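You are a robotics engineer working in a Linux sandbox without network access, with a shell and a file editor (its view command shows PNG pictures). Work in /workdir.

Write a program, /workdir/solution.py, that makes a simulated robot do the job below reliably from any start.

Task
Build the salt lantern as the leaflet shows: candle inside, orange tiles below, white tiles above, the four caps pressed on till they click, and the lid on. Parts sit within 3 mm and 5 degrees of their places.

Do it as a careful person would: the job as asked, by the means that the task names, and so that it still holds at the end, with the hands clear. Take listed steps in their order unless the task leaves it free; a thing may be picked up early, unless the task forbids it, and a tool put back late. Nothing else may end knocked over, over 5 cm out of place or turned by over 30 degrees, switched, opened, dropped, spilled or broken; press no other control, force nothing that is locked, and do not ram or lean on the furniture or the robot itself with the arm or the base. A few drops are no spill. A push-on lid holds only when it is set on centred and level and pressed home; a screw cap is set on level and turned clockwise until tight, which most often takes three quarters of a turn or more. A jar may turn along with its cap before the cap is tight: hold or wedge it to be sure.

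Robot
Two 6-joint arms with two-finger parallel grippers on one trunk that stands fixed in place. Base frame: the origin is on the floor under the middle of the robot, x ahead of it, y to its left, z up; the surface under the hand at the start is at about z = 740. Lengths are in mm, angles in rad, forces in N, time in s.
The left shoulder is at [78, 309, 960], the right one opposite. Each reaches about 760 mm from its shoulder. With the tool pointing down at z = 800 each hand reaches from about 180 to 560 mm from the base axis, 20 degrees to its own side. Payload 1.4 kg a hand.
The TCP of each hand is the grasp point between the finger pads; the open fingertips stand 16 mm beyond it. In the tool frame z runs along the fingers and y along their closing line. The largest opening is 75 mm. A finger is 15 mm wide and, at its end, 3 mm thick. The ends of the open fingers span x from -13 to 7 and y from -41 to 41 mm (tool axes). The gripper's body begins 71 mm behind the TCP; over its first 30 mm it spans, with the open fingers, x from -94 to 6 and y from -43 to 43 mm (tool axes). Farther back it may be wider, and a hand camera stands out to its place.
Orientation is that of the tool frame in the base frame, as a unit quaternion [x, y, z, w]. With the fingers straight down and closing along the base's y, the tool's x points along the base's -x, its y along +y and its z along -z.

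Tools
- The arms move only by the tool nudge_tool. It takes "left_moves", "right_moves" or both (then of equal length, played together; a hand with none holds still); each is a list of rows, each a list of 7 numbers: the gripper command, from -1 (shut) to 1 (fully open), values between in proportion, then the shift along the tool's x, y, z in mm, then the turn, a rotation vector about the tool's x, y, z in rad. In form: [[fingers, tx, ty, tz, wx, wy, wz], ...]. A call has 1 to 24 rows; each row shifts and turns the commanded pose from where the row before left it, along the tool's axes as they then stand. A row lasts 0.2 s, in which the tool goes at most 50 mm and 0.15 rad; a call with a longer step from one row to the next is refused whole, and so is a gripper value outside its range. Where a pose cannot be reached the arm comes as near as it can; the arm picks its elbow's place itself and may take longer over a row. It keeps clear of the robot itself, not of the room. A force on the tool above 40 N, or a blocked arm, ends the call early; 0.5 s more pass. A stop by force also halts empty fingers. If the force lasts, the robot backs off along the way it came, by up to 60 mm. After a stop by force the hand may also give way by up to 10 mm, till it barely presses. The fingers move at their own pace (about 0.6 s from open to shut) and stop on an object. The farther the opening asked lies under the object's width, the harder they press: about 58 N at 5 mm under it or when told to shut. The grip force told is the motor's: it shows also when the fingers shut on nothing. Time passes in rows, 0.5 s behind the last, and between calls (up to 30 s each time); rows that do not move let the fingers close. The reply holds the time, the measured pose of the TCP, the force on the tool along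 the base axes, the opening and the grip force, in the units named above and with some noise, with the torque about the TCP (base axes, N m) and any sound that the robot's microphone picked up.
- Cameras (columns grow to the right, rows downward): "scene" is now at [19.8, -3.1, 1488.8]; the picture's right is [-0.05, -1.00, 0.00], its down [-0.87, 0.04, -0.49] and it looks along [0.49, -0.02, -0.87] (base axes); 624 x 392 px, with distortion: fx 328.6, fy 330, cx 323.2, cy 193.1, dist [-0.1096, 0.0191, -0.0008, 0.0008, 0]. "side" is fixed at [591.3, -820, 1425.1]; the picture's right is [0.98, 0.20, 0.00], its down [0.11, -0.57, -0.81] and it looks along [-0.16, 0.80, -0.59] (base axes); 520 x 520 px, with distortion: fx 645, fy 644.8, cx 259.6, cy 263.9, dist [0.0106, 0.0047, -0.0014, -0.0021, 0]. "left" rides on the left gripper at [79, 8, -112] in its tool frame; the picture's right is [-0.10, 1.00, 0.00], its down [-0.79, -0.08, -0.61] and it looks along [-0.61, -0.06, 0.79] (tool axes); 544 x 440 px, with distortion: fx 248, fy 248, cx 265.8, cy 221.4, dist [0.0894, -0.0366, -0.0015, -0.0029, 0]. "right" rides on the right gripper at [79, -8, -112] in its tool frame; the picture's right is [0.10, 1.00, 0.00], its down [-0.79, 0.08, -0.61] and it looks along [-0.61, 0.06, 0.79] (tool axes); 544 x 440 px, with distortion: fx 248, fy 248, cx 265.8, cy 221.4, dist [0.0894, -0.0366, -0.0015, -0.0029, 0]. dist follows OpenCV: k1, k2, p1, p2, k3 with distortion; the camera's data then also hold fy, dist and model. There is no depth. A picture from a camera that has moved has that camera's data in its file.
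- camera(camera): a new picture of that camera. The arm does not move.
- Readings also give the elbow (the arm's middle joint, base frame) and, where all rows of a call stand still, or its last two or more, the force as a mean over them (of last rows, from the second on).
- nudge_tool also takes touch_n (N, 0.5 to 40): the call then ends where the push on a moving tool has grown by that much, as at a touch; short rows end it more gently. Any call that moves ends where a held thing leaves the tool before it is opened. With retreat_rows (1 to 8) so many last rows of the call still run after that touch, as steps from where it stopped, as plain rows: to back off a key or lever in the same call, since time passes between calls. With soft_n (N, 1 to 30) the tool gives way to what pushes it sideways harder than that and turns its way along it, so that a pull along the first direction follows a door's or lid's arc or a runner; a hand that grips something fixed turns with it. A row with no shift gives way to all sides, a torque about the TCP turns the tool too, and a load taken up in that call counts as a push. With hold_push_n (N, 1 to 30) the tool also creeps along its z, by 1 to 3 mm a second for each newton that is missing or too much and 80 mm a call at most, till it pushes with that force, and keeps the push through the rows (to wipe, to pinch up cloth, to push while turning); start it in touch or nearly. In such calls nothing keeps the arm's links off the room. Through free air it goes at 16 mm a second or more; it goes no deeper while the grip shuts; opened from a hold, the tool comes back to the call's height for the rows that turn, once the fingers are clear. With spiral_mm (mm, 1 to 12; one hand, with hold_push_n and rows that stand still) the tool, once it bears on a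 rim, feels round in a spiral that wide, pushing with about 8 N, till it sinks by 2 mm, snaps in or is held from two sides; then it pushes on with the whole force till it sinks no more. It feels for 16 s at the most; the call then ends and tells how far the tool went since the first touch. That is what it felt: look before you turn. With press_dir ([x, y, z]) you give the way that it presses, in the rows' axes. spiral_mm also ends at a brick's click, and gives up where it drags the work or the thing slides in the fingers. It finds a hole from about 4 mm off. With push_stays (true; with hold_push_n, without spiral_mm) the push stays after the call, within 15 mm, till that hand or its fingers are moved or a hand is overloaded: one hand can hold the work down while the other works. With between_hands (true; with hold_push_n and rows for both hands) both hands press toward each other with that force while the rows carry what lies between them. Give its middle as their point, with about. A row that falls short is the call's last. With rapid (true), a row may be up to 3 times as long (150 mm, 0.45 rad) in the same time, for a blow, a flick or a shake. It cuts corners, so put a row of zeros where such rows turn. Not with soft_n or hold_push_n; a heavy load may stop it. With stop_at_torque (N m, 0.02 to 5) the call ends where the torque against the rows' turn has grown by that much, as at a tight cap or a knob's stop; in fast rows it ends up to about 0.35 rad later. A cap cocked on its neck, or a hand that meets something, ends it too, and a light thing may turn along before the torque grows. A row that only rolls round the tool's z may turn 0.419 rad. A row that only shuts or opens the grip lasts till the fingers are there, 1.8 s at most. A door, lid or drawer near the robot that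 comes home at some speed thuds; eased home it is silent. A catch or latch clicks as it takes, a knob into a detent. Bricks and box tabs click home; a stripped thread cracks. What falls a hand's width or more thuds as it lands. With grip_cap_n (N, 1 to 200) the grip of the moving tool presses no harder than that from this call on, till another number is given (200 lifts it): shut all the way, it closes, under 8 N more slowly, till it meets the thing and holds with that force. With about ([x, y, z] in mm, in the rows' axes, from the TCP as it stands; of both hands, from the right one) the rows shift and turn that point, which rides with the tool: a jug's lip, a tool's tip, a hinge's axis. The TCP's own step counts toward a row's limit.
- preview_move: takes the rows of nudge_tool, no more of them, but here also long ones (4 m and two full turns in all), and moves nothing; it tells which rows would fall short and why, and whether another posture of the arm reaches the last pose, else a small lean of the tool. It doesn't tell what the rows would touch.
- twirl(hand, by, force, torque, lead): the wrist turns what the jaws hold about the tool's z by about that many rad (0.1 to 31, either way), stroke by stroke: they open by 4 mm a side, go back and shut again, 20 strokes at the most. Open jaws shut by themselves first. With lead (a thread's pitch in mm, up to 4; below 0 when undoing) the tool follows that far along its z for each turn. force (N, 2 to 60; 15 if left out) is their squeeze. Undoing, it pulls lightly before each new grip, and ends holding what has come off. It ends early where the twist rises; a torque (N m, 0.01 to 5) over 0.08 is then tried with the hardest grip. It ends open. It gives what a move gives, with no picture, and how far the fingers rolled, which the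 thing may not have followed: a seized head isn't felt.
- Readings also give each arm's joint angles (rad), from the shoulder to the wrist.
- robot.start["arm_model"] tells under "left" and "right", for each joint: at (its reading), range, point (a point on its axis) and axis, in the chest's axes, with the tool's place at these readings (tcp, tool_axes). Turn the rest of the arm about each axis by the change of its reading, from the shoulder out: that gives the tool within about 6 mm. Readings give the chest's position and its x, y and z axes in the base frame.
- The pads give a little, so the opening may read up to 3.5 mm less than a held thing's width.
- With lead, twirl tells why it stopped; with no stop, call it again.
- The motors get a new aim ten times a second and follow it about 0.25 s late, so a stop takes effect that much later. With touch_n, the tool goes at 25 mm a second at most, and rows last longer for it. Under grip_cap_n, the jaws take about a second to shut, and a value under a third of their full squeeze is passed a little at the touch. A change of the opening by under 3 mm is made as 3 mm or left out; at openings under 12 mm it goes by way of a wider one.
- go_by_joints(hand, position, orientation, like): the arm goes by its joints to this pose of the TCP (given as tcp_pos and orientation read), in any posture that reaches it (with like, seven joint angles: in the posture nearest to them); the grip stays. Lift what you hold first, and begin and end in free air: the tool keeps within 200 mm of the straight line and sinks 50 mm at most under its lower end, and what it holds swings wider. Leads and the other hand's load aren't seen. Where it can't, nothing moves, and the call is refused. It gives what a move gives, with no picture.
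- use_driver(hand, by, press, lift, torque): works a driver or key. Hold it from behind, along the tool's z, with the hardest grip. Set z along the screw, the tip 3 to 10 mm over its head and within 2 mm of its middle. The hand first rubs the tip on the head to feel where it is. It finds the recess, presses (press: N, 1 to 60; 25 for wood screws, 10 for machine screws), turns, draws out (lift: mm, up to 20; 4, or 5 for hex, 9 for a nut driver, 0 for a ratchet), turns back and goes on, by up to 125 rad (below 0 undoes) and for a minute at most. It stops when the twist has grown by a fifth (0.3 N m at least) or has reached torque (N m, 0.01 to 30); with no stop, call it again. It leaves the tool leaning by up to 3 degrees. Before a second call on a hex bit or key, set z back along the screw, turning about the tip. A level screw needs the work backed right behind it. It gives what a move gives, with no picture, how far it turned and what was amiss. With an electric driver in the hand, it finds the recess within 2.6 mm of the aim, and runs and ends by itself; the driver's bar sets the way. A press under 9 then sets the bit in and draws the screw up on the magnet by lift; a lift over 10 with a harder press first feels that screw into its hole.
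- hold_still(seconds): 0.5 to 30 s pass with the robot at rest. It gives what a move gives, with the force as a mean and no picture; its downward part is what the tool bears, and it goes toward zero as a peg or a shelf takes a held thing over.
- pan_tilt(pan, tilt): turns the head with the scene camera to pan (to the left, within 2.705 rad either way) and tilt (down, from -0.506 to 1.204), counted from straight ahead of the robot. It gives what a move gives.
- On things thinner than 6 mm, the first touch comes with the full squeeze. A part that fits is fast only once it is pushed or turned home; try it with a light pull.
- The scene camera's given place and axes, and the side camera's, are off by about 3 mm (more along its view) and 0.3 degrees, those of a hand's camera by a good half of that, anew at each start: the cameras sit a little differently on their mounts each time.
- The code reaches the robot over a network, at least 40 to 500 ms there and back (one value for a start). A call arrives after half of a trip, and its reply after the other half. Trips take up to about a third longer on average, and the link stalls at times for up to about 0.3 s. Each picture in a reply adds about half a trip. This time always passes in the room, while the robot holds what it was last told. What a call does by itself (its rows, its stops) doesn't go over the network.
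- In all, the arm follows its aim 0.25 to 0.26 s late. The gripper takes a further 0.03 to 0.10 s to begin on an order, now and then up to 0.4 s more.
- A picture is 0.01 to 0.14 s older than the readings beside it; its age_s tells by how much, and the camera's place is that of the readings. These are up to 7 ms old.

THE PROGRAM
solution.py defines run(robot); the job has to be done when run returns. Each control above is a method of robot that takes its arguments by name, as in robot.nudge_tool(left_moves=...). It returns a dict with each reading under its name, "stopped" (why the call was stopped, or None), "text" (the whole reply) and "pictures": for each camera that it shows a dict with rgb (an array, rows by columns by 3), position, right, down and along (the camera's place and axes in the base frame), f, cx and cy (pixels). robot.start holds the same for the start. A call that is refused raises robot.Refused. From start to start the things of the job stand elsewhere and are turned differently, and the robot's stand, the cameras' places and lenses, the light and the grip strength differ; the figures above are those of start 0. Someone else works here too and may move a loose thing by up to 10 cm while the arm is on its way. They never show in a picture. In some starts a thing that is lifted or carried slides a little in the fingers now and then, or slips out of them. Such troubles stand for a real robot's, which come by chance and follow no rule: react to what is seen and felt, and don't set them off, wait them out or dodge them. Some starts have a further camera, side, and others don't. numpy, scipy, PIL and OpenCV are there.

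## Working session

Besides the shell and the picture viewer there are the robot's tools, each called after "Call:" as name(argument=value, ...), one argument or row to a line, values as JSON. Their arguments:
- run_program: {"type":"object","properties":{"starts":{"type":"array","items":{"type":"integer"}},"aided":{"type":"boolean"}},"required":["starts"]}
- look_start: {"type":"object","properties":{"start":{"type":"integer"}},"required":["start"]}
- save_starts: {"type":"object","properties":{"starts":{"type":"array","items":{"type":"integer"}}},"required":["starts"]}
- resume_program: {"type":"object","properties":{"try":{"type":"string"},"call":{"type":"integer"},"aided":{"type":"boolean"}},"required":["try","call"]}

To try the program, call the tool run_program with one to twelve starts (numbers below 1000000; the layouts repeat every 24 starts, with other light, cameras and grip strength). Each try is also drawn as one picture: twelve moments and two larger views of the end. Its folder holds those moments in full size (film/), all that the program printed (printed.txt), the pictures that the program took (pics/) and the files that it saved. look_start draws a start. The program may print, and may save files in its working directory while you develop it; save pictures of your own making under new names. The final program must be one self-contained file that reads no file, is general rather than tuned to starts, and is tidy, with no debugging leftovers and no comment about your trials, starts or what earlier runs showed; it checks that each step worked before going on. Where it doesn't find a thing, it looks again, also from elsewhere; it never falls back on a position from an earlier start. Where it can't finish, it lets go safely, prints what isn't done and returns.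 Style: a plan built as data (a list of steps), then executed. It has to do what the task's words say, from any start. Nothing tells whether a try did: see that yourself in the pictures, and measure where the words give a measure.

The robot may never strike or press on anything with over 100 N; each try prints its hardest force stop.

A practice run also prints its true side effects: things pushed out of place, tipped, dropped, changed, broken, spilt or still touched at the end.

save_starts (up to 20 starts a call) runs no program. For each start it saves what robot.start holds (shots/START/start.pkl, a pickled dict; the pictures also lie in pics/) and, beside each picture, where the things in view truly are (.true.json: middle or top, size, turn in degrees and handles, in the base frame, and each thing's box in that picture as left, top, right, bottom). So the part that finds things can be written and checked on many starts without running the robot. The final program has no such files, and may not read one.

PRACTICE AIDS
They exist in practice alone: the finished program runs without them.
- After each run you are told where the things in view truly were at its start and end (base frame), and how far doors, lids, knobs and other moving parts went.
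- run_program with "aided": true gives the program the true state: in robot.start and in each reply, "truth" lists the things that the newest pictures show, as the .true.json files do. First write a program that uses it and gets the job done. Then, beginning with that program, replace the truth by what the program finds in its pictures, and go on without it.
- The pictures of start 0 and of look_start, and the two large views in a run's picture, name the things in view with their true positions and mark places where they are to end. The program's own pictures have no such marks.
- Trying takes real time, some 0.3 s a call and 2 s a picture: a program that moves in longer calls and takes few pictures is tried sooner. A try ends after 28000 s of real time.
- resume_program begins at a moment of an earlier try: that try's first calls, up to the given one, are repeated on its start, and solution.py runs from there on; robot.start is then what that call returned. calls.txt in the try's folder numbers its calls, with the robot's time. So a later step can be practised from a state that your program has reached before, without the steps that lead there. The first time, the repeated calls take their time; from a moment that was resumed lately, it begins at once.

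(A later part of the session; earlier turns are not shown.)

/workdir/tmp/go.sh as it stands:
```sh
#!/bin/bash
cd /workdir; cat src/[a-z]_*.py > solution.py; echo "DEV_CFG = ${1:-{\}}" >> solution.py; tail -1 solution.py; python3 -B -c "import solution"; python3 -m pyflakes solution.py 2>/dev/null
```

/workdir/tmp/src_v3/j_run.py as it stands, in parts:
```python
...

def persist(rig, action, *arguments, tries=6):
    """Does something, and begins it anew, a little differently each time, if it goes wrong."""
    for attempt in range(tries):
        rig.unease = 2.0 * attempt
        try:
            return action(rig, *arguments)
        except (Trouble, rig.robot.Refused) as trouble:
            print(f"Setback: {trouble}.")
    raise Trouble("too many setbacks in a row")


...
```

```bash
cd /workdir && cat src/d_world.py src/f_survey.py
```

```text
# ---------------------------------------------------------------- the world model

JOINT_OFFSET = np.full(6, 2.0 * DEG)
JOINT_SAG = np.array([0.001, 0.15, 0.25, 0.6, 0.6, 0.6]) * DEG      # for each N m
JOINT_WANDER = np.array([0.15, 0.15, 0.15, 0.2, 0.2, 0.2]) * DEG
WANDER_RANGE = 0.5                                                  # rad of joint travel
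MOUNT_ERROR = spread(1.1, 1.1, 2.2, 0.18, 0.18, 0.18)
SCENE_ERROR = spread(3, 3, 4, 0.3, 0.3, 0.3)
CREEP = spread(0.02, 0.02, 0.01, 0.01, 0.01, 0.01)                  # allowed between two pictures


@dataclass(eq=False)
class Thing:
    kind: str
    shape: Shape
    anchor: np.ndarray          # its pose in the room, or in the tool's axes while it is held
    state: slice
    hand: str = None
    seat: np.ndarray = None     # its place in the base's axes, once it is built in
    astray: bool = False        # whether it has fallen or lies on its side
    sought: bool = False        # whether it has been missing
    fit: float = 0.0            # the share of its edges that the last picture bore out
    seen: float = 0.0           # how many edge points that picture could show


class World:
    """Kalman filter over the errors of arms and cameras and the poses of the things."""

    def __init__(self):
        self.x, self.cov = np.zeros(0), np.zeros((0, 0))
        self.things, self.spare, self.last_seen = [], [], {}
        self.rng = np.random.default_rng(0)
        self.scene = self.grow(SCENE_ERROR)
        self.arms = {side: SimpleNamespace(
            offset=self.grow(JOINT_OFFSET), sag=self.grow(JOINT_SAG), wander=self.grow(JOINT_WANDER),
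            mount=self.grow(MOUNT_ERROR), mounts=[], given_mount=None, q=None,
            looked_at=np.zeros(6), width=0.0)
            for side in SIDES}
        self.add("plate", np.eye(4), CREEP)

    def grow(self, sigmas):
        size = len(self.x)
        self.x = np.r_[self.x, np.zeros(6)]
        self.cov = np.pad(self.cov, (0, 6))
        self.cov[size:, size:] = np.diag(sigmas ** 2)
        return slice(size, size + 6)

    def columns(self, state, block):
        out = np.zeros((6, len(self.x)))
        out[:, state] = block
        return out

    def rewrite(self, state, rows, noise):
        """Makes six states a linear function of all states, with noise added."""
        change = np.eye(len(self.x))
        change[state] = rows
        self.cov = change @ self.cov @ change.T
        self.cov[state, state] += noise

    def of_kind(self, kind):
        return [thing for thing in self.things if thing.kind == kind]

    def held(self, side):
        return next((thing for thing in self.things if thing.hand == side), None)

    # -- arms and cameras

    def joint_error(self, side, q):
        """Rows that give, from the state, how far the joints truly are from their readings."""
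        arm, held = self.arms[side], self.held(side)
        fading = np.exp(-np.linalg.norm(q - arm.looked_at) / WANDER_RANGE)
        torques = gravity_torques(side, q, held.shape.mass if held else 0)
        return (self.columns(arm.offset, np.eye(6)) + self.columns(arm.sag, np.diag(torques))
                + self.columns(arm.wander, fading * np.eye(6)))

    def true_joints(self, side):
        q = self.arms[side].q
        return q + self.joint_error(side, q) @ self.x

    def tool(self, side):
        return tool_pose(side, self.true_joints(side))

    def tool_motion(self, side):
        return joint_twists(side, self.true_joints(side)) @ self.joint_error(side, self.arms[side].q)

    def mount(self, side):
        return self.arms[side].given_mount @ to_pose(self.x[self.arms[side].mount])

    def camera(self, view):
        if view.name in SIDES:
            return self.tool(view.name) @ self.mount(view.name)
        return view.given @ to_pose(self.x[self.scene])

    def camera_motion(self, view):
        own = adjoint(self.camera(view))
        if view.name in SIDES:
            return self.tool_motion(view.name) + self.columns(self.arms[view.name].mount, own)
        return self.columns(self.scene, own)

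    # -- things

    def local(self, thing):
        return thing.anchor @ to_pose(self.x[thing.state])

    def pose(self, thing):
        return self.tool(thing.hand) @ self.local(thing) if thing.hand else self.local(thing)

    def base_pose(self):
        return self.pose(self.of_kind("base")[0])

    def motion(self, thing):
        own = self.columns(thing.state, adjoint(self.pose(thing)))
        return own + self.tool_motion(thing.hand) if thing.hand else own

    def add(self, kind, pose, sigmas, parent=None, shape=None):
        thing = Thing(kind, shape or SHAPES[kind], pose, self.spare.pop() if self.spare else self.grow(sigmas))
        self.things.append(thing)
        self.put(thing, pose, sigmas, parent)
        return thing

    def forget(self, thing):
        self.things.remove(thing)
        self.spare.append(thing.state)

    def lose(self, thing):
        """Forgets a part, but for where it was last."""
        self.last_seen[thing.kind] = apply(self.pose(thing), thing.shape.centre)
        self.forget(thing)

    def relabel(self, thing, alike):
        """Turns a thing's own axes in a way that leaves its looks the same."""
        thing.anchor, self.x[thing.state] = self.local(thing) @ alike, 0
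        self.rewrite(thing.state, self.columns(thing.state, adjoint(inverse(alike))), 0)

    def put(self, thing, pose, sigmas, parent=None):
        """Sets a thing down at a pose, in the room or in the axes of a parent."""
        rows = np.zeros((6, len(self.x)))
        if parent:
            pose = self.pose(parent) @ pose
            rows = adjoint(inverse(pose)) @ self.motion(parent)
        thing.anchor, thing.hand, self.x[thing.state] = pose, None, 0
        upright = np.kron(np.eye(2), pose[:3, :3].T)
        self.rewrite(thing.state, rows, upright @ np.diag(sigmas ** 2) @ upright.T)

    def loosen(self, thing, sigmas, about=np.eye(4)):
        """Allows that a thing has moved a little, about a frame in its own axes."""
        axes = adjoint(about)
        self.cov[thing.state, thing.state] += axes @ np.diag(sigmas ** 2) @ axes.T

    def take(self, thing, side, pinch, round_one):
        """Hands a thing to the fingers, which centre it; pinch is their frame in its axes."""
        pose, tool = self.pose(thing), self.tool(side)
        rows = adjoint(inverse(pose)) @ (self.motion(thing) - self.tool_motion(side))
        grip = inverse(tool) @ pose @ pinch
        swing = np.cross(grip[:3, 1], (0, 1, 0))
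        centred = shift(grip[0, 3], 0, grip[2, 3]) @ to_pose(np.r_[0, 0, 0, swing]) @ shift(*-grip[:3, 3]) @ grip
        thing.anchor, thing.hand, self.x[thing.state] = centred @ inverse(pinch), side, 0
        kept = adjoint(pinch) @ np.diag([1, 0, 1, 0, 1, float(round_one)]) @ adjoint(inverse(pinch))
        self.rewrite(thing.state, kept @ rows, 0)
        self.loosen(thing, spread(0.3, 0.2, 0.3, 0.4, 0.4, 0.4), pinch)

    def let_go(self, thing):
        pose = self.pose(thing)
        rows = adjoint(inverse(pose)) @ self.motion(thing)
        thing.anchor, thing.hand, self.x[thing.state] = pose, None, 0
        self.rewrite(thing.state, rows, 0)

    # -- pictures

    def view(self, name, picture):
        """Wraps a new picture, and lets the time since the last one tell on the state."""
        view = View(name, picture)
        if name in SIDES:
            arm = self.arms[name]
            mount = inverse(tool_pose(name, arm.q)) @ view.given
            if not arm.mounts or np.linalg.norm(mount[:3, 3] - arm.given_mount[:3, 3]) < 1.2:
                arm.mounts.append(to_vector(mount))
                arm.given_mount = to_pose(np.median(arm.mounts[:25], 0))
            arm.q = joint_angles(name, view.given @ inverse(arm.given_mount))
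            fading = min(0.97, np.exp(-np.linalg.norm(arm.q - arm.looked_at) / WANDER_RANGE))
            self.x[arm.wander] *= fading
            self.rewrite(arm.wander, self.columns(arm.wander, fading * np.eye(6)),
                         np.diag(JOINT_WANDER ** 2 * (1 - fading ** 2)))
            arm.looked_at = arm.q
        for thing in self.things:
            self.loosen(thing, CREEP)
            thing.fit = thing.seen = 0.0
        view.learn_mat(self.camera(view))
        return view

    def blank_robot(self, view):
        """Blanks the robot's hands out of a picture."""
        to_camera = inverse(self.camera(view))
        for side, arm in self.arms.items():
            parts = [finger[i:i + 2].reshape(-1, 3) for finger in finger_slices(arm.width)
                     for i in range(len(FINGER) - 1)]
            parts.append(box_points((-94, -50, -101), (8, 50, -58), 200))
            if side != view.name:
                parts += [box_points((-86, -42, -260), (-2, 42, -100), 400),
                          box_points((0, -20, -135), (100, 20, -105), 400)]
            for points in (apply(to_camera @ self.tool(side), part) for part in parts):
                if (points[:, 2] > 20).all():
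                    view.cover(points, 2)

    def fit_fingers(self, view):
        """Learns from the fingers' outline how a camera sits on its hand."""
        fingers = self.add("fingers", np.eye(4), np.full(6, 1e-4), shape=fingers_shape(self.arms[view.name].width))
        fingers.hand = view.name
        self.fit(view, [fingers], 0.3)
        self.forget(fingers)

    def samples(self, view, things):
        camera = self.camera(view)
        models = {thing: (thing.shape, self.pose(thing)) for thing in self.things}
        return edge_samples(view, camera, [models[thing] for thing in things], list(models.values()))

    def pixel_motion(self, view, things, s, root):
        """How each sample's pixel moves with each column of the covariance's root."""
        to_camera, own = adjoint(inverse(self.camera(view))), self.camera_motion(view)
        slopes = np.stack([view.project(s.points + 0.01 * axis) - s.pixels for axis in np.eye(3)], -1) / 0.01
        slopes = np.concatenate([slopes, np.cross(s.points[:, None], slopes)], -1)
        motion = np.zeros((len(s.owner), 2, root.shape[1]))
        for index, thing in enumerate(things):
            mine = s.owner == index
            motion[mine] = slopes[mine] @ (to_camera @ (self.motion(thing) - own) @ root)
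        return motion

    def trial_fit(self, view, things):
        """Fits things to a picture and tells how well that went; nothing is kept yet."""
        start, root = self.x, np.linalg.cholesky(self.cov + 1e-13 * np.eye(len(self.x)))
        change, unit = np.zeros(len(start)), np.eye(len(start))
        try:
            for reach in (0, 3, 2.5, 2):
                s = self.samples(view, things)
                if len(s.owner) < 6:
                    return None
                motion = self.pixel_motion(view, things, s, root)
                if reach:
                    offset, contrast = view.nearest_edges(s.pixels, s.normals, reach)
                    rows, step = np.einsum("ni,nij->nj", s.normals, motion), 0 * change
                    for scale in np.linspace(reach / 2.5, reach / 4, 3):
                        weight = s.weight * contrast / (1 + ((offset - rows @ step) / scale) ** 2) ** 2
                        sureness = unit + rows.T @ (rows * weight[:, None])
                        step = np.linalg.solve(sureness, rows.T @ (weight * offset) - change)
                    change = change + step
                elif (motion ** 2).sum((1, 2)).mean() > 1.5:
                    change = hunt_edges(view, s, motion, self.rng)
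                self.x = start + root @ change
        finally:
            self.x = start
        agrees = (abs(offset - rows @ step) < np.where(s.sharp, 0.8, 1.6)) & (contrast > 0.15)
        agrees &= view.pick(view.colour("mat"), s.pixels + 2.5 * s.normals * s.inward[:, None]) * s.solid < 0.8
        worth = np.where(s.inward != 0, 1, 0.4)
        seen, good = (np.bincount(s.owner, w, len(things)) for w in (worth, worth * agrees))
        return SimpleNamespace(things=things, seen=seen, good=good, share=good.sum() / seen.sum(),
                               ayes=s.vote @ agrees, noes=s.vote @ ~agrees, surprise=np.linalg.norm(change),
                               anchors=[thing.anchor for thing in things], x=start + root @ change,
                               cov=root @ np.linalg.solve(sureness, root.T))

    def note_fit(self, trial):
        for thing, seen, good in zip(trial.things, trial.seen, trial.good):
            thing.seen, thing.fit = seen, good / max(seen, 1)

    def keep_fit(self, trial):
        self.note_fit(trial)
        self.x, self.cov = trial.x, (trial.cov + trial.cov.T) / 2
        for thing, anchor in zip(trial.things, trial.anchors):
            thing.anchor = anchor
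        for thing in self.things:
            thing.anchor, self.x[thing.state] = self.local(thing), 0

    def wider_fit(self, view, trial):
        """Allows that the arm is farther off than usual, if things then fit clearly better."""
        cov, wander = self.cov.copy(), self.arms[view.name].wander
        self.cov[wander, wander] += np.diag((3 * JOINT_WANDER) ** 2)
        wider = self.trial_fit(view, trial.things)
        if wider and wider.share > trial.share + 0.06 and wider.good.sum() > trial.good.sum() + 15:
            return wider
        self.cov = cov
        return trial

    def fit(self, view, things, least=0.5):
        """Learns from a picture of things, leaving out those that aren't where they were."""
        trial = self.trial_fit(view, things)
        if not trial:
            return False
        if trial.share < 0.8 and view.name in SIDES:
            trial = self.wider_fit(view, trial)
        self.note_fit(trial)
        steady = [thing for thing in things if thing.seen and thing.fit > 0.35]
        if steady and any(thing.seen > 8 and thing not in steady for thing in things):
            trial = self.trial_fit(view, steady)
        if not trial or trial.share < least:
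            return False
        self.keep_fit(trial)
        return True

    def fit_moved(self, view, thing, sigmas, about=np.eye(4), jumps=(np.eye(4),) * 2, doubt=1.5, least=0.45):
        """Fits one thing where it was, and as if it had made one of some jumps, give or take sigmas.

        Returns None if it isn't borne out, else whether it had moved.
        """
        def merit(trial):
            return trial.ayes - trial.noes - 0.03 * trial.surprise ** 2 + doubt * (trial is steady)

        steady, cov, anchor = self.trial_fit(view, [thing]), self.cov.copy(), thing.anchor
        trials = [steady]
        self.loosen(thing, sigmas, about)
        for jump in jumps:
            thing.anchor = anchor @ jump
            trials.append(self.trial_fit(view, [thing]))
            if any(trial.noes < (0.1 + 0.01 * len(trials)) * trial.ayes for trial in filter(None, trials)):
                break
        self.cov, thing.anchor = cov, anchor
        best = max(filter(None, trials), key=merit, default=None)
        if best:
            self.note_fit(best)
        if not best or best.share < least:
            return None
        self.keep_fit(best)
        return best is not steady


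# ---------------------------------------------------------------- surveying the table

WORK_AREA = (140, 740, -640, 520)
LEAFLET, LEAFLET_LEAN = (210, 297), turn(Y, 28 * DEG)      # half its width, and its height
ON_TABLE = spread(4, 4, 0.1, 0.03, 0.03, 3)
STANDING = {
    "rack": Pattern("rack", (115, 85), 0, 25, np.pi),
    "base": Pattern("base", (70, 70), 0, BASE_TOP, np.pi / 2),
    "frame": Pattern("frame", (63, 63), STAND_HEIGHT, 25, np.pi / 2, shift(z=STAND_HEIGHT), hole=30),
    "holder": Pattern("holder", (65, 65), 0, 29, np.pi / 2),
    "lid": Pattern("lid", (35, 35), 4, 7, np.pi / 2),
    "candle": Pattern("candle", (19,), 0, 43, 0),
    "cap": Pattern("cap", (9,), 0, 12, 0),
}
LEAST_SCORE = {"rack": 0.25, "base": 0.45, "frame": 0.35, "holder": 0.25, "lid": 0.6, "candle": 0.6, "cap": 0.75}
WANTED = {"cap": 4}
SURVEY_POSES = {
    "left": [(300, 190, 985, -25, 5), (370, 170, 975, 0, 25), (400, 110, 985, -75, 25)],
    "right": [(300, -190, 985, 20, 5), (370, -260, 940, 0, 25), (400, -140, 975, 75, 25)],
}


def hand_at(x, y, z, heading, tilt):
    return shift(x, y, z) @ pointing(heading * DEG, tilt * DEG)


def unexplained(world, view):
    """Mask of the pixels that no known thing accounts for."""
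    free, to_camera = view.clear.copy(), inverse(world.camera(view))
    for thing in world.things:
        for corners in thing.shape.bulk:
            points = apply(to_camera @ world.pose(thing), box_points(*corners, 30))
            if (points[:, 2] > 20).sum() > 3:
                view.cover(points[points[:, 2] > 20], 1, free)
    return free


def is_taken(world, pose, pattern):
    """Whether a pose lies within something known."""
    probe = np.array([[0, 0, 3, 0.7 * min(pattern.half)]])
    return gaps(pose[None], probe, at_rest(world)).min() < 0


def contents(world, fixture):
    """Adds what stands in the slots of the holder or the rack, or under the frame."""
    if fixture.kind == "holder":
        return [world.add("post", spot(35 * a, 35 * b, 13, np.pi * (a > 0)),
                          spread(0.4, 0.4, 0.1, 0.2, 0.2, 1), fixture) for a, b in CORNERS]
    if fixture.kind == "frame":
        return [world.add("stand", shift(z=-STAND_HEIGHT), spread(1, 1, 0.1, 0.1, 0.1, 1), fixture)]
    if fixture.kind == "rack":
        return [world.add("white tile", spot(x, y, 11), spread(0.5, 0.4, 0.1, 0.5, 0.1, 0.5), fixture)
                for x in (-60, 60) for y in (-60, -20, 20, 60)]
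    return []


def discover(world, view, pattern, area=WORK_AREA):
    """Looks in a picture for one more thing of a pattern, and adds it to the world."""
    for score, pose in find_pattern(view, world.camera(view), unexplained(world, view), pattern, area):
        if score < LEAST_SCORE[pattern.kind]:
            break
        if is_taken(world, pose, pattern):
            continue
        thing = world.add(pattern.kind, pose, ON_TABLE)
        group = [thing] + contents(world, thing)
        trial = world.trial_fit(view, group)
        if trial and trial.share > 0.72 and trial.good[0] > 0.6 * trial.seen[0]:
            world.keep_fit(trial)
            return thing
        for member in group:
            world.forget(member)
    return None


def discover_missing(world, view, kinds=tuple(STANDING)):
    for kind in kinds:
        while len(world.of_kind(kind)) < WANTED.get(kind, 1) and discover(world, view, STANDING[kind]):
            pass


def sort_tiles(world, view):
    """Tells the four orange tiles from the four white ones."""
    tiles, to_camera = world.of_kind("white tile") + world.of_kind("orange tile"), inverse(world.camera(view))
    line = [(x, 0, z) for x in np.linspace(-36, 36, 9) for z in (45, 50)]
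    tiles.sort(key=lambda tile: np.median(view.pick(
        view.tones[..., 1], view.project(apply(to_camera @ world.pose(tile), line)))))
    for index, tile in enumerate(tiles):
        tile.kind = "orange tile" if index < 4 else "white tile"
        tile.shape = SHAPES[tile.kind]


def find_leaflet(world, view):
    """The pose of the middle of the leaflet's foot."""
    solid = (1 - 2 * view.colour("mat")) * unexplained(world, view)
    rim = np.array([(0, y, 0, 0, 0, -1) for y in np.linspace(-190, 190, 14)]
                   + [(0, s * LEAFLET[0], z, 0, s, 0) for s in (1, -1) for z in np.linspace(15, 135, 6)], float)
    best = np.array([670, -50, 0])
    for steps, counts, margin in (((8, 8, 0.04), (16, 40, 5), 9), ((2, 2, 0.008), (5, 5, 5), 4)):
        places = best + np.mgrid[tuple(slice(-n, n + 1) for n in counts)].reshape(3, -1).T * steps
        poses = turn(Z, places[:, 2]) @ LEAFLET_LEAN
        poses[:, :3, 3] = np.c_[places[:, :2], np.full(len(places), TABLE)]
        poses = inverse(world.camera(view)) @ poses
        score = sum(sign * view.pick(solid, view.project(apply(poses, rim[:, :3] - sign * margin * rim[:, 3:]))).mean(1)
                    for sign in (1, -1))
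        best = places[score > score.max() - 0.03].mean(0)
    return spot(best[0], best[1], TABLE, best[2])


def survey_room(world, view):
    """The table, the robot's body, the wall beside the mat and the leaflet, as obstacles."""
    table = np.moveaxis(np.mgrid[300:900:4, -700:700:4, TABLE:TABLE + 1][..., 0], 0, -1)
    pixels = view.project(apply(inverse(world.camera(view)), table))
    mat = (view.pick(view.colour("mat"), pixels) > 0.5) * view.pick(view.clear, pixels)
    wall = table[0, mat.sum(0) > 15, 1].max(initial=470) + 30
    return {name: Obstacle(pose, np.array(boxes, float).reshape(-1, 2, 3), name) for name, pose, boxes in (
        ("table", np.eye(4), ((100, -1200, TABLE - 100), (1200, 1200, TABLE))),
        ("body", np.eye(4), ROBOT_BODY),
        ("wall", np.eye(4), ((-200, wall, 0), (1200, wall + 300, 2000))),
        ("leaflet", find_leaflet(world, view) @ LEAFLET_LEAN, box(40, LEAFLET[0] + 6, 0, LEAFLET[1] + 6, 36)))}


def survey(rig):
    """Finds the parts with the head's camera, and lets each arm learn its errors from them."""
    world = rig.world
    for side in SIDES:
        above = shift(z=max(0, PARKED[side][2, 3] - rig.command[side][2, 3])) @ rig.command[side]
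        rig.sweep(side, [rig.joints_for(side, pose) for pose in (above, PARKED[side])])
    for pan, tilt in ((0, 1.05), (0.15, 1.0), (-0.15, 1.1)):
        rig.note(rig.robot.pan_tilt(pan=pan, tilt=tilt))
        rig.note(rig.robot.hold_still(seconds=0.5))
        view = rig.picture("scene")
        discover_missing(world, view)
        if all(world.of_kind(kind) for kind in ("base", "holder", "rack")):
            break
    else:
        raise Trouble("the base, the posts' holder and the tiles' rack weren't all found")
    sort_tiles(world, view)
    rig.room = survey_room(world, view)
    rig.palette.study(rig, view)
    for side, poses in SURVEY_POSES.items():
        placed = 0
        for pose in poses * 2:
            rig.travel(side, hand_at(*pose))
            view = rig.look(side, fingers=True)
            placed += view.placed
            if view.placed:
                discover_missing(world, view)
                rig.palette.study(rig, view)
            if placed == len(poses):
                break
        if not placed:
            raise Trouble(f"the {side} hand's camera didn't make out the parts")
        rig.park(side)
```

```bash
cd /workdir && sed -i 's/def persist(rig, action, \*arguments, tries=6)/def persist(rig, action, *arguments, tries=10)/; s/rig.unease = 2.0 \* attempt/rig.unease = 2.0 * min(attempt, 5)/' src/j_run.py && cp -r src tmp/src_v4 && tmp/go.sh '{"drops":{"107":{"move cap":[[40,40]]},"112":{"cap":[0.1,0.3],"lid":[0.2],"candle":[0.15]},"113":{"post":[0.1],"orange tile":[0.25],"frame":[0.1]}}}'
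```

```text
DEV_CFG = {"drops":{"107":{"move cap":[[40,40]]},"112":{"cap":[0.1,0.3],"lid":[0.2],"candle":[0.15]},"113":{"post":[0.1],"orange tile":[0.25],"frame":[0.1]}}}
```

Call:
run_program(
  starts=[107,112,113],
  aided=true,
)

```text
start 107: the program ran to its end; ended at 1269 s after 634 calls; force stops 0; side effects: none; picture: runs/023_start107/film.png
truly, at the start (base frame, mm): battery candle middle [542.0, 237.0, 771.0], turned -70.0 degrees; grooved post middle [502.0, 92.0, 822.0], turned -2.0 degrees; grooved post middle [500.0, 22.0, 822.0], turned -2.0 degrees; grooved post middle [570.0, 20.0, 822.0], turned 178.0 degrees; grooved post middle [572.0, 90.0, 822.0], turned 178.0 degrees; orange salt tile middle [346.0, -323.0, 777.0], turned 3.0 degrees; orange salt tile middle [468.0, -356.0, 777.0], turned 3.0 degrees; orange salt tile middle [350.0, -403.0, 777.0], turned 3.0 degrees; orange salt tile middle [472.0, -436.0, 777.0], turned 3.0 degrees; white salt tile middle [466.0, -316.0, 777.0], turned 3.0 degrees; white salt tile middle [348.0, -363.0, 777.0], turned 3.0 degrees; white salt tile middle [470.0, -396.0, 777.0], turned 3.0 degrees; white salt tile middle [352.0, -443.0, 777.0], turned 3.0 degrees; walnut top frame middle [267.0, -44.0, 759.0], turned -100.0 degrees; brass lantern lid middle [329.0, 126.0, 755.0], turned 131.0 degrees; brass cap middle [241.0, -159.0, 748.0], turned -68.0 degrees
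truly, at the end (base frame, mm): battery candle middle [430.0, -147.0, 791.0], turned -14.0 degrees; grooved post middle [383.0, -194.0, 824.0], turned 0.0 degrees; grooved post middle [477.0, -194.0, 824.0], turned 90.0 degrees; grooved post middle [383.0, -100.0, 824.0], turned -90.0 degrees; grooved post middle [477.0, -100.0, 824.0], turned 180.0 degrees; orange salt tile middle [478.0, -147.0, 793.0], turned 90.0 degrees; orange salt tile middle [430.0, -195.0, 793.0], turned 0.0 degrees; orange salt tile middle [430.0, -100.0, 793.0], turned 0.0 degrees; orange salt tile middle [383.0, -147.0, 793.0], turned 90.0 degrees; white salt tile middle [431.0, -194.0, 845.0], turned 0.0 degrees; white salt tile middle [383.0, -148.0, 845.0], turned 90.0 degrees; white salt tile middle [478.0, -147.0, 845.0], turned 90.0 degrees; white salt tile middle [430.0, -100.0, 845.0], turned 0.0 degrees; walnut top frame middle [430.0, -148.0, 878.0], turned 180.0 degrees; brass lantern lid middle [431.0, -147.0, 891.0], turned 90.0 degrees; brass cap middle [479.0, -98.0, 892.0], turned 52.0 degrees
Setback: the cap isn't where it was.
Done: put the lid on.

start 112: the program ran to its end; ended at 4670 s after 1821 calls; force stops 0; side effects: lantern cap on the floor; picture: runs/023_start112/film.png
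truly, at the start (base frame, mm): battery candle middle [246.0, 238.0, 771.0], turned 179.0 degrees; grooved post middle [492.0, 147.0, 822.0], turned -19.0 degrees; grooved post middle [470.0, 81.0, 822.0], turned -19.0 degrees; grooved post middle [536.0, 58.0, 822.0], turned 161.0 degrees; grooved post middle [559.0, 125.0, 822.0], turned 161.0 degrees; orange salt tile middle [299.0, -240.0, 777.0], turned -11.0 degrees; orange salt tile middle [409.0, -302.0, 777.0], turned -11.0 degrees; orange salt tile middle [283.0, -318.0, 777.0], turned -11.0 degrees; orange salt tile middle [394.0, -380.0, 777.0], turned -11.0 degrees; white salt tile middle [416.0, -262.0, 777.0], turned -11.0 degrees; white salt tile middle [291.0, -279.0, 777.0], turned -11.0 degrees; white salt tile middle [401.0, -341.0, 777.0], turned -11.0 degrees; white salt tile middle [276.0, -357.0, 777.0], turned -11.0 degrees; walnut top frame middle [273.0, 121.0, 759.0], turned -87.0 degrees; brass lantern lid middle [567.0, 311.0, 755.0], turned -20.0 degrees; brass cap middle [420.0, -489.0, 748.0], turned -139.0 degrees
truly, at the end (base frame, mm): battery candle middle [430.0, -97.0, 791.0], turned 17.0 degrees; grooved post middle [283.0, -120.0, 758.0], turned -17.0 degrees; grooved post middle [323.0, -121.0, 786.0], turned 28.0 degrees; grooved post middle [373.0, -168.0, 779.0], turned 26.0 degrees; grooved post middle [478.0, 26.0, 759.0], turned -12.0 degrees; orange salt tile middle [326.0, -74.0, 759.0], turned 62.0 degrees; orange salt tile middle [490.0, -96.0, 771.0], turned 99.0 degrees; orange salt tile middle [437.0, 8.0, 744.0], turned -13.0 degrees; orange salt tile middle [393.0, -129.0, 771.0], turned -27.0 degrees; white salt tile middle [434.0, -15.0, 770.0],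 turned 101.0 degrees; white salt tile middle [404.0, 8.0, 751.0], turned -7.0 degrees; white salt tile middle [429.0, -195.0, 744.0], turned -2.0 degrees; white salt tile middle [258.0, -85.0, 744.0], turned 72.0 degrees; walnut top frame middle [346.0, -35.0, 797.0], turned -171.0 degrees; brass lantern lid middle [567.0, 311.0, 755.0], turned -20.0 degrees; brass cap middle [434.0, -231.0, 749.0], turned 98.0 degrees
Setback: dropped on purpose.
Setback: dropped on purpose.
Setback: a cap is nowhere to be seen.
Setback: dropped on purpose.
Setback: the left hand doesn't get to its place.
Setback: the cap didn't click.
Setback: the cap isn't where it was.
Setback: the cap isn't where it was.
Setback: the cap isn't where it was.
Setback: no free way for the right hand.
Setback: the cap isn't where it was.
Setback: no free way for the right hand.
Setback: the cap didn't click.
Setback: the cap isn't held properly.
Setback: no cap can be taken where it is.
Not done (too many setbacks in a row): press the caps on; put the lid on.

start 113: the program ran to its end; ended at 1391 s after 712 calls; force stops 0; side effects: none; picture: runs/023_start113/film.png
truly, at the start (base frame, mm): battery candle middle [526.0, 305.0, 771.0], turned -44.0 degrees; grooved post middle [489.0, 71.0, 822.0], turned 11.0 degrees; grooved post middle [503.0, 2.0, 822.0], turned 11.0 degrees; grooved post middle [571.0, 15.0, 822.0], turned -169.0 degrees; grooved post middle [558.0, 84.0, 822.0], turned -169.0 degrees; orange salt tile middle [391.0, -275.0, 777.0], turned -6.0 degrees; orange salt tile middle [506.0, -327.0, 777.0], turned -6.0 degrees; orange salt tile middle [383.0, -354.0, 777.0], turned -6.0 degrees; orange salt tile middle [498.0, -407.0, 777.0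], turned -6.0 degrees; white salt tile middle [510.0, -287.0, 777.0], turned -6.0 degrees; white salt tile middle [387.0, -315.0, 777.0], turned -6.0 degrees; white salt tile middle [502.0, -367.0, 777.0], turned -6.0 degrees; white salt tile middle [379.0, -394.0, 777.0], turned -6.0 degrees; walnut top frame middle [243.0, 12.0, 759.0], turned -118.0 degrees; brass lantern lid middle [275.0, 197.0, 755.0], turned -32.0 degrees; brass cap middle [199.0, -419.0, 748.0], turned -103.0 degrees
truly, at the end (base frame, mm): battery candle middle [431.0, -148.0, 791.0], turned -139.0 degrees; grooved post middle [383.0, -194.0, 824.0], turned 0.0 degrees; grooved post middle [477.0, -194.0, 824.0], turned 90.0 degrees; grooved post middle [477.0, -101.0, 824.0], turned 180.0 degrees; grooved post middle [383.0, -100.0, 824.0], turned -90.0 degrees; orange salt tile middle [430.0, -194.0, 793.0], turned 0.0 degrees; orange salt tile middle [383.0, -147.0, 793.0], turned 90.0 degrees; orange salt tile middle [430.0, -100.0, 793.0], turned 0.0 degrees; orange salt tile middle [477.0, -148.0, 793.0], turned 90.0 degrees; white salt tile middle [431.0, -194.0, 845.0], turned 0.0 degrees; white salt tile middle [430.0, -101.0, 845.0], turned 0.0 degrees; white salt tile middle [383.0, -147.0, 845.0], turned 90.0 degrees; white salt tile middle [478.0, -148.0, 845.0], turned 90.0 degrees; walnut top frame middle [429.0, -149.0, 878.0], turned 180.0 degrees; brass lantern lid middle [428.0, -148.0, 891.0], turned 180.0 degrees; brass cap middle [381.0, -196.0, 892.0], turned 134.0 degrees
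Setback: the candle isn't where it was.
Setback: dropped on purpose.
Setback: dropped on purpose.
Setback: dropped on purpose.
Setback: the right hand doesn't get to its place.
Done: put the lid on.
```

```bash
cd /workdir && grep -n -E "^(==|##|Setback|Done|Not)|DROP|EXAMINE|give_up|LOOK CLOSER|RESTATE" runs/023_start112/log.txt | cut -c1-200 | sed -n 1,170p
```

```text
7:## state at call 19 candle
8:== take candle [245.5 240.8 771.0] right tilt 30 head 89 w38 cost 0.0 pinch [0.0 0.0 30.0] -> [428.4 -95.9 790.5] tilt 30 head -45 move 1 t=45
24:   DROP at [270.4 197.3 837.3]
27:   give_up at call 36 dropped on purpose
33:Setback: dropped on purpose.
34:## state at call 42 candle
40:   EXAMINE candle [246.2 239.5 740.0] v14..16 seats 0 -> [240.3 238.5 759.4] lean 90 yaw 119  TRUE batter [0.7 2.5 -0.4] tilt 90 yaw -150.0
41:== take candle [240.3 238.5 759.4] left tilt 0 head -61 w38 cost 14.0 pinch [0.0 0.0 28.0] -> [380.0 340.0 759.0] tilt 0 head 90 move 2 t=115
63:## state at call 75 candle
64:== take candle [366.5 338.0 759.0] left tilt -30 head -90 w38 cost 5.5 pinch [0.0 -0.0 30.0] -> [427.4 -102.1 790.5] tilt 60 head -30 move 3 t=167
96:Done: set the candle into the base.
97:## state at call 105 post
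98:== take post [469.1 76.2 822.1] right tilt 30 head 70 w21 cost 0.0 pinch [0.0 0.0 80.0] -> [380.5 -148.6 824.2] tilt 30 head 90 move 4 t=229
129:## state at call 135 post
130:== take post [533.9 51.1 821.9] right tilt 40 head 70 w21 cost 0.3 pinch [0.0 0.0 80.0] -> [472.2 -151.1 824.0] tilt 40 head -1 move 5 t=286
161:## state at call 162 post
162:== take post [557.0 116.3 822.0] left tilt 30 head -20 w21 cost 0.0 pinch [0.0 0.0 80.0] -> [472.6 -57.8 824.0] tilt 30 head -1 move 6 t=333
189:## state at call 187 post
190:== take post [492.8 138.4 822.2] left tilt 30 head -20 w21 cost 0.0 pinch [0.0 0.0 80.0] -> [379.7 -57.6 824.3] tilt 30 head -91 move 7 t=379
222:Done: stand the posts in their sockets.
223:## state at call 215 orange tile
224:== take orange tile [274.5 -323.9 777.1] right tilt 15 head -12 w7 cost 3.5 pinch [0.0 0.0 45.0] -> [426.7 -58.4 793.1] tilt 15 head -1 move 8 t=426
252:## state at call 240 orange tile
253:== take orange tile [288.7 -246.9 777.2] right tilt 15 head -12 w7 cost 3.2 pinch [0.0 0.0 45.0] -> [376.6 -106.2 793.2] tilt 15 head 88 move 9 t=475
280:## state at call 264 orange tile
281:== take orange tile [380.3 -390.0 777.2] right tilt 25 head -13 w7 cost 3.1 pinch [0.0 0.0 45.0] -> [422.4 -154.7 793.2] tilt 25 head -1 move 10 t=521
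310:## state at call 290 orange tile
311:== take orange tile [396.8 -312.1 777.2] right tilt 25 head -12 w7 cost 3.3 pinch [0.0 0.0 45.0] -> [470.4 -108.8 793.2] tilt 25 head 89 move 11 t=568
338:Done: slide the orange tiles in.
339:## state at call 315 white tile
340:== take white tile [262.2 -364.8 777.3] right tilt 15 head -12 w7 cost 1.3 pinch [10.0 0.0 45.0] -> [376.0 -106.8 845.3] tilt 15 head 88 move 12 t=613
375:## state at call 347 white tile
376:== take white tile [387.2 -351.7 777.2] right tilt 30 head -12 w7 cost 0.0 pinch [0.0 -0.0 45.0] -> [421.1 -155.3 845.1] tilt 30 head -1 move 13 t=670
407:## state at call 375 white tile
408:== take white tile [278.5 -286.7 777.3] right tilt 20 head -12 w7 cost 0.4 pinch [10.0 0.0 45.0] -> [423.7 -61.4 845.3] tilt 20 head -2 move 14 t=716
440:## state at call 403 white tile
441:== take white tile [404.1 -273.7 777.2] right tilt 30 head -12 w7 cost 0.0 pinch [0.0 -0.0 45.0] -> [469.2 -109.9 845.2] tilt 30 head 89 move 15 t=762
467:Done: slide the white tiles in.
468:## state at call 427 frame
469:== take frame [270.7 113.9 759.5] right tilt 30 head 91 w33 cost 2.4 pinch [0.0 -46.5 6.8] -> [422.1 -108.9 877.8] tilt 30 head -2 move 16 t=805
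501:Done: lay the frame on the pins.
502:## state at call 456 cap
503:== take cap [541.6 -161.4 748.2] right tilt 10 head 30 w18 cost 7.1 pinch [0.0 0.0 3.9] -> [371.4 -156.5 891.8] tilt 10 head 43 move 17 t=854
520:   DROP at [543.4 -158.4 833.8]
523:   give_up at call 473 dropped on purpose
529:Setback: dropped on purpose.
530:## state at call 479 cap
536:   EXAMINE cap [563.7 113.5 769.0] v140..142 seats 0 -> None
540:   EXAMINE cap [539.9 48.2 768.8] v143..145 seats 0 -> None
546:   EXAMINE cap [524.3 -160.3 740.0] v147..149 seats 0 -> None
550:   EXAMINE cap [372.4 -159.1 889.5] v150..152 seats 0 -> None
568:   EXAMINE cap [158.1 247.4 740.0] v160..162 seats 0 -> None
574:   EXAMINE cap [597.1 320.0 740.0] v164..166 seats 0 -> None
586:   EXAMINE cap [155.7 373.9 740.0] v171..173 seats 0 -> None
600:   EXAMINE cap [627.7 512.0 740.0] v179..181 seats 0 -> None
604:   EXAMINE cap [155.7 302.2 740.0] v182..184 seats 0 -> None
612:   EXAMINE cap [678.0 -285.5 740.0] v187..189 seats 0 -> None
616:   EXAMINE cap [721.6 -290.8 740.0] v190..192 seats 0 -> None
622:   EXAMINE cap [525.5 -168.1 740.0] v194..196 seats 0 -> None
630:   EXAMINE cap [149.0 141.7 740.0] v199..201 seats 0 -> None
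640:   EXAMINE cap [369.9 -156.7 889.1] v205..207 seats 0 -> None
648:   EXAMINE cap [153.7 293.7 740.0] v210..212 seats 0 -> None
672:   EXAMINE cap [588.2 321.7 740.0] v223..225 seats 0 -> None
678:   EXAMINE cap [612.7 512.0 740.0] v227..229 seats 0 -> None
682:   EXAMINE cap [670.7 509.5 740.0] v230..232 seats 0 -> None
683:Setback: a cap is nowhere to be seen.
684:## state at call 724 cap
690:   EXAMINE cap [721.5 -291.6 740.0] v234..236 seats 0 -> None
694:   EXAMINE cap [686.5 -282.0 740.0] v237..239 seats 0 -> None
700:   EXAMINE cap [523.6 -163.9 740.0] v241..243 seats 0 -> None
720:   EXAMINE cap [595.6 319.5 740.0] v252..254 seats 0 -> None
728:   EXAMINE cap [146.8 145.1 740.0] v257..259 seats 0 -> [158.2 219.7 764.6] lean 31 yaw -99  TRUE brass  [261.8 -708.7 -16.6] tilt 0 yaw -139.0
729:== take cap [399.9 -501.6 748.3] right tilt 40 head -30 w18 cost 6.4 pinch [0.0 0.0 4.8] -> [372.5 -157.5 891.4] tilt 40 head 43 move 18 t=1711
746:   DROP at [428.9 -394.6 841.6]
749:   give_up at call 807 dropped on purpose
755:Setback: dropped on purpose.
756:## state at call 813 cap
762:   EXAMINE cap [708.2 -288.3 740.0] v266..268 seats 0 -> None
766:   EXAMINE cap [467.3 -407.9 740.0] v269..271 seats 0 -> [465.6 -410.4 748.5] lean 0 yaw 44  TRUE brass  [11.4 22.4 -0.5] tilt 180 yaw -84.0
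767:== take cap [516.2 -385.0 747.9] right tilt 20 head -45 w18 cost 6.5 pinch [0.0 0.0 4.3] -> [473.5 -62.6 891.3] tilt 20 head 13 move 19 t=1797
802:## state at call 858 cap
803:== take cap [214.6 -115.2 748.5] left tilt 50 head -135 w18 cost 7.9 pinch [0.0 0.0 4.9] -> [470.4 -161.0 891.2] tilt 50 head -77 move 20 t=1860
835:   give_up at call 887 the left hand doesn't get to its place
840:   RESTATE left True [-3.7 1.0 0.7]
853:Setback: the left hand doesn't get to its place.
854:## state at call 904 cap
855:== take cap [260.5 -119.0 748.5] right tilt 20 head 105 w18 cost 5.5 pinch [0.0 0.0 4.3] -> [372.3 -157.3 891.6] tilt 20 head 43 move 21 t=1949
892:## state at call 939 cap
893:== take cap [465.0 -410.1 748.5] right tilt 25 head -16 w18 cost 4.9 pinch [-0.0 -0.0 4.4] -> [375.3 -59.9 891.6] tilt 25 head 103 move 22 t=2023
924:   give_up at call 968 the cap didn't click
939:Setback: the cap didn't click.
940:## state at call 981 cap
946:   EXAMINE cap [703.6 -288.0 740.0] v310..312 seats 0 -> None
950:   EXAMINE cap [307.2 -87.4 740.0] v313..315 seats 0 -> [306.8 -86.5 748.5] lean 0 yaw -156  TRUE brass  [7.2 8.5 0.5] tilt 90 yaw 54.0
951:== take cap [306.8 -86.5 748.5] left tilt 50 head -51 w18 cost 8.2 pinch [0.0 0.0 4.9] -> [470.5 -161.1 891.3] tilt 50 head -17 move 23 t=2152
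954:   give_up at call 1003 the cap isn't where it was
957:Setback: the cap isn't where it was.
958:## state at call 1006 cap
964:   EXAMINE cap [703.4 -286.9 740.0] v318..320 seats 0 -> None
968:   EXAMINE cap [658.6 -274.7 740.0] v321..323 seats 0 -> None
972:   EXAMINE cap [308.6 -87.5 740.0] v324..326 seats 0 -> [306.9 -86.5 748.5] lean 0 yaw -65  TRUE brass  [7.1 8.5 0.5] tilt 90 yaw 54.0
973:== take cap [306.9 -86.5 748.5] left tilt 50 head -50 w18 cost 7.4 pinch [0.0 0.0 4.9] -> [471.0 -161.1 891.2] tilt 50 head -17 move 24 t=2247
976:   give_up at call 1036 the cap isn't where it was
979:Setback: the cap isn't where it was.
980:## state at call 1039 cap
986:   EXAMINE cap [703.4 -287.3 740.0] v329..331 seats 0 -> None
990:   EXAMINE cap [658.6 -274.8 740.0] v332..334 seats 0 -> None
996:   EXAMINE cap [307.8 -87.5 740.0] v336..338 seats 0 -> None
1006:   EXAMINE cap [158.8 318.8 740.0] v342..344 seats 0 -> None
1010:   EXAMINE cap [146.2 -11.6 740.0] v345..347 seats 0 -> None
1018:   EXAMINE cap [523.4 -165.5 740.0] v350..352 seats 0 -> None
1026:   EXAMINE cap [623.8 -267.6 740.0] v355..357 seats 0 -> None
1032:   EXAMINE cap [152.5 361.2 740.0] v359..361 seats 0 -> None
1036:   EXAMINE cap [165.2 489.3 740.0] v362..364 seats 0 -> None
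1042:   EXAMINE cap [617.1 311.2 740.0] v366..368 seats 0 -> None
1052:   EXAMINE cap [584.1 328.2 740.0] v372..374 seats 0 -> None
1058:   EXAMINE cap [313.8 -43.4 740.0] v376..378 seats 0 -> [306.8 -88.2 748.5] lean 0 yaw -14  TRUE brass  [7.2 10.2 0.5] tilt 90 yaw 54.0
1059:== take cap [306.8 -88.2 748.5] right tilt 50 head 46 w18 cost 9.7 pinch [0.0 0.0 4.9] -> [470.6 -161.2 890.9] tilt 50 head -2 move 25 t=2661
1062:   give_up at call 1180 the cap isn't where it was
1065:Setback: the cap isn't where it was.
1066:## state at call 1183 cap
1072:   EXAMINE cap [677.3 -287.4 740.0] v381..383 seats 0 -> None
1076:   EXAMINE cap [307.3 -87.5 740.0] v384..386 seats 0 -> [306.6 -87.1 748.5] lean 0 yaw 29  TRUE brass  [7.4 9.1 0.5] tilt 90 yaw 54.0
1077:== take cap [306.6 -87.1 748.5] right tilt -10 head 104 w18 cost 11.7 pinch [0.0 0.0 3.7] -> [375.9 -59.6 891.5] tilt -10 head -62 move 26 t=2733
1078:   give_up at call 1199 no free way for the right hand
1081:Setback: no free way for the right hand.
1082:## state at call 1202 cap
1083:== take cap [306.6 -87.1 748.5] right tilt 45 head 44 w18 cost 12.1 pinch [-0.0 0.0 4.8] -> [375.9 -59.6 891.5] tilt 45 head -2 move 27 t=2755
1086:   give_up at call 1204 the cap isn't where it was
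1089:Setback: the cap isn't where it was.
1090:## state at call 1207 cap
1096:   EXAMINE cap [677.2 -287.4 740.0] v389..391 seats 0 -> None
1100:   EXAMINE cap [307.2 -87.5 740.0] v392..394 seats 0 -> [306.5 -87.2 748.5] lean 0 yaw 129  TRUE brass  [7.5 9.2 0.5] tilt 90 yaw 54.0
1101:== take cap [306.5 -87.2 748.5] right tilt -15 head 114 w18 cost 12.0 pinch [0.0 0.0 4.0] -> [375.9 -59.6 891.5] tilt -15 head 148 move 28 t=2826
1102:   give_up at call 1225 no free way for the right hand
1105:Setback: no free way for the right hand.
1106:## state at call 1228 cap
1107:== take cap [306.5 -87.2 748.5] right tilt -5 head 99 w18 cost 16.3 pinch [0.0 0.0 3.6] -> [375.9 -59.6 891.5] tilt -5 head -62 move 29 t=2850
1140:   give_up at call 1258 the cap didn't click
1153:Setback: the cap didn't click.
1154:## state at call 1271 cap
1160:   EXAMINE cap [280.9 -95.8 740.0] v405..407 seats 0 -> None
1164:   EXAMINE cap [676.9 -287.2 740.0] v408..410 seats 0 -> None
1168:   EXAMINE cap [411.5 -222.3 740.0] v411..413 seats 0 -> None
1174:   EXAMINE cap [572.4 -111.4 740.0] v415..417 seats 0 -> None
1179:   EXAMINE cap [584.2 -35.3 740.0] v418..420 seats 0 -> None
1187:   EXAMINE cap [445.4 -41.0 741.4] v423..425 seats 0 -> None
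1191:   EXAMINE cap [451.8 -141.7 882.1] v426..428 seats 0 -> None
1197:   EXAMINE cap [582.7 -234.5 740.0] v430..432 seats 0 -> None
1201:   EXAMINE cap [446.2 -198.0 740.0] v433..435 seats 0 -> None
1207:   EXAMINE cap [595.3 347.3 740.0] v437..439 seats 0 -> None
1213:   EXAMINE cap [275.9 -52.0 740.0] v441..443 seats 0 -> None
1217:   EXAMINE cap [390.4 -11.0 740.0] v444..446 seats 0 -> None
1223:   EXAMINE cap [419.4 133.5 740.0] v448..450 seats 0 -> None
1227:   EXAMINE cap [228.3 506.8 740.0] v451..453 seats 0 -> None
1239:   EXAMINE cap [523.0 -161.6 740.0] v458..460 seats 0 -> None
1243:   EXAMINE cap [560.7 105.9 768.4] v461..463 seats 0 -> None
1255:   EXAMINE cap [380.8 -50.6 768.6] v468..470 seats 0 -> None
1259:   EXAMINE cap [373.3 -50.9 862.4] v471..473 seats 0 -> None
1263:   EXAMINE cap [614.8 510.5 740.0] v474..476 seats 0 -> None
1269:   EXAMINE cap [363.8 -160.8 864.3] v478..480 seats 0 -> None
1273:   EXAMINE cap [320.9 -103.6 740.0] v481..483 seats 0 -> None
1285:   EXAMINE cap [486.1 -232.9 740.0] v488..490 seats 0 -> [515.6 -171.0 748.5] lean 0 yaw -30  TRUE brass  [-81.6 -60.0 0.5] tilt 135 yaw 98.0
1286:== take cap [515.6 -171.0 748.5] right tilt -30 head -75 w18 cost 19.7 pinch [0.0 0.0 6.9] -> [375.7 -59.6 891.5] tilt -30 head 148 move 30 t=3729
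1299:   give_up at call 1532 the cap isn't held properly
1302:Setback: the cap isn't held properly.
1303:## state at call 1535 cap
1309:   EXAMINE cap [269.9 -95.1 740.0] v496..498 seats 0 -> None
1313:   EXAMINE cap [518.0 -232.8 740.0] v499..501 seats 0 -> None
1317:   EXAMINE cap [689.5 -288.4 740.0] v502..504 seats 0 -> None
```

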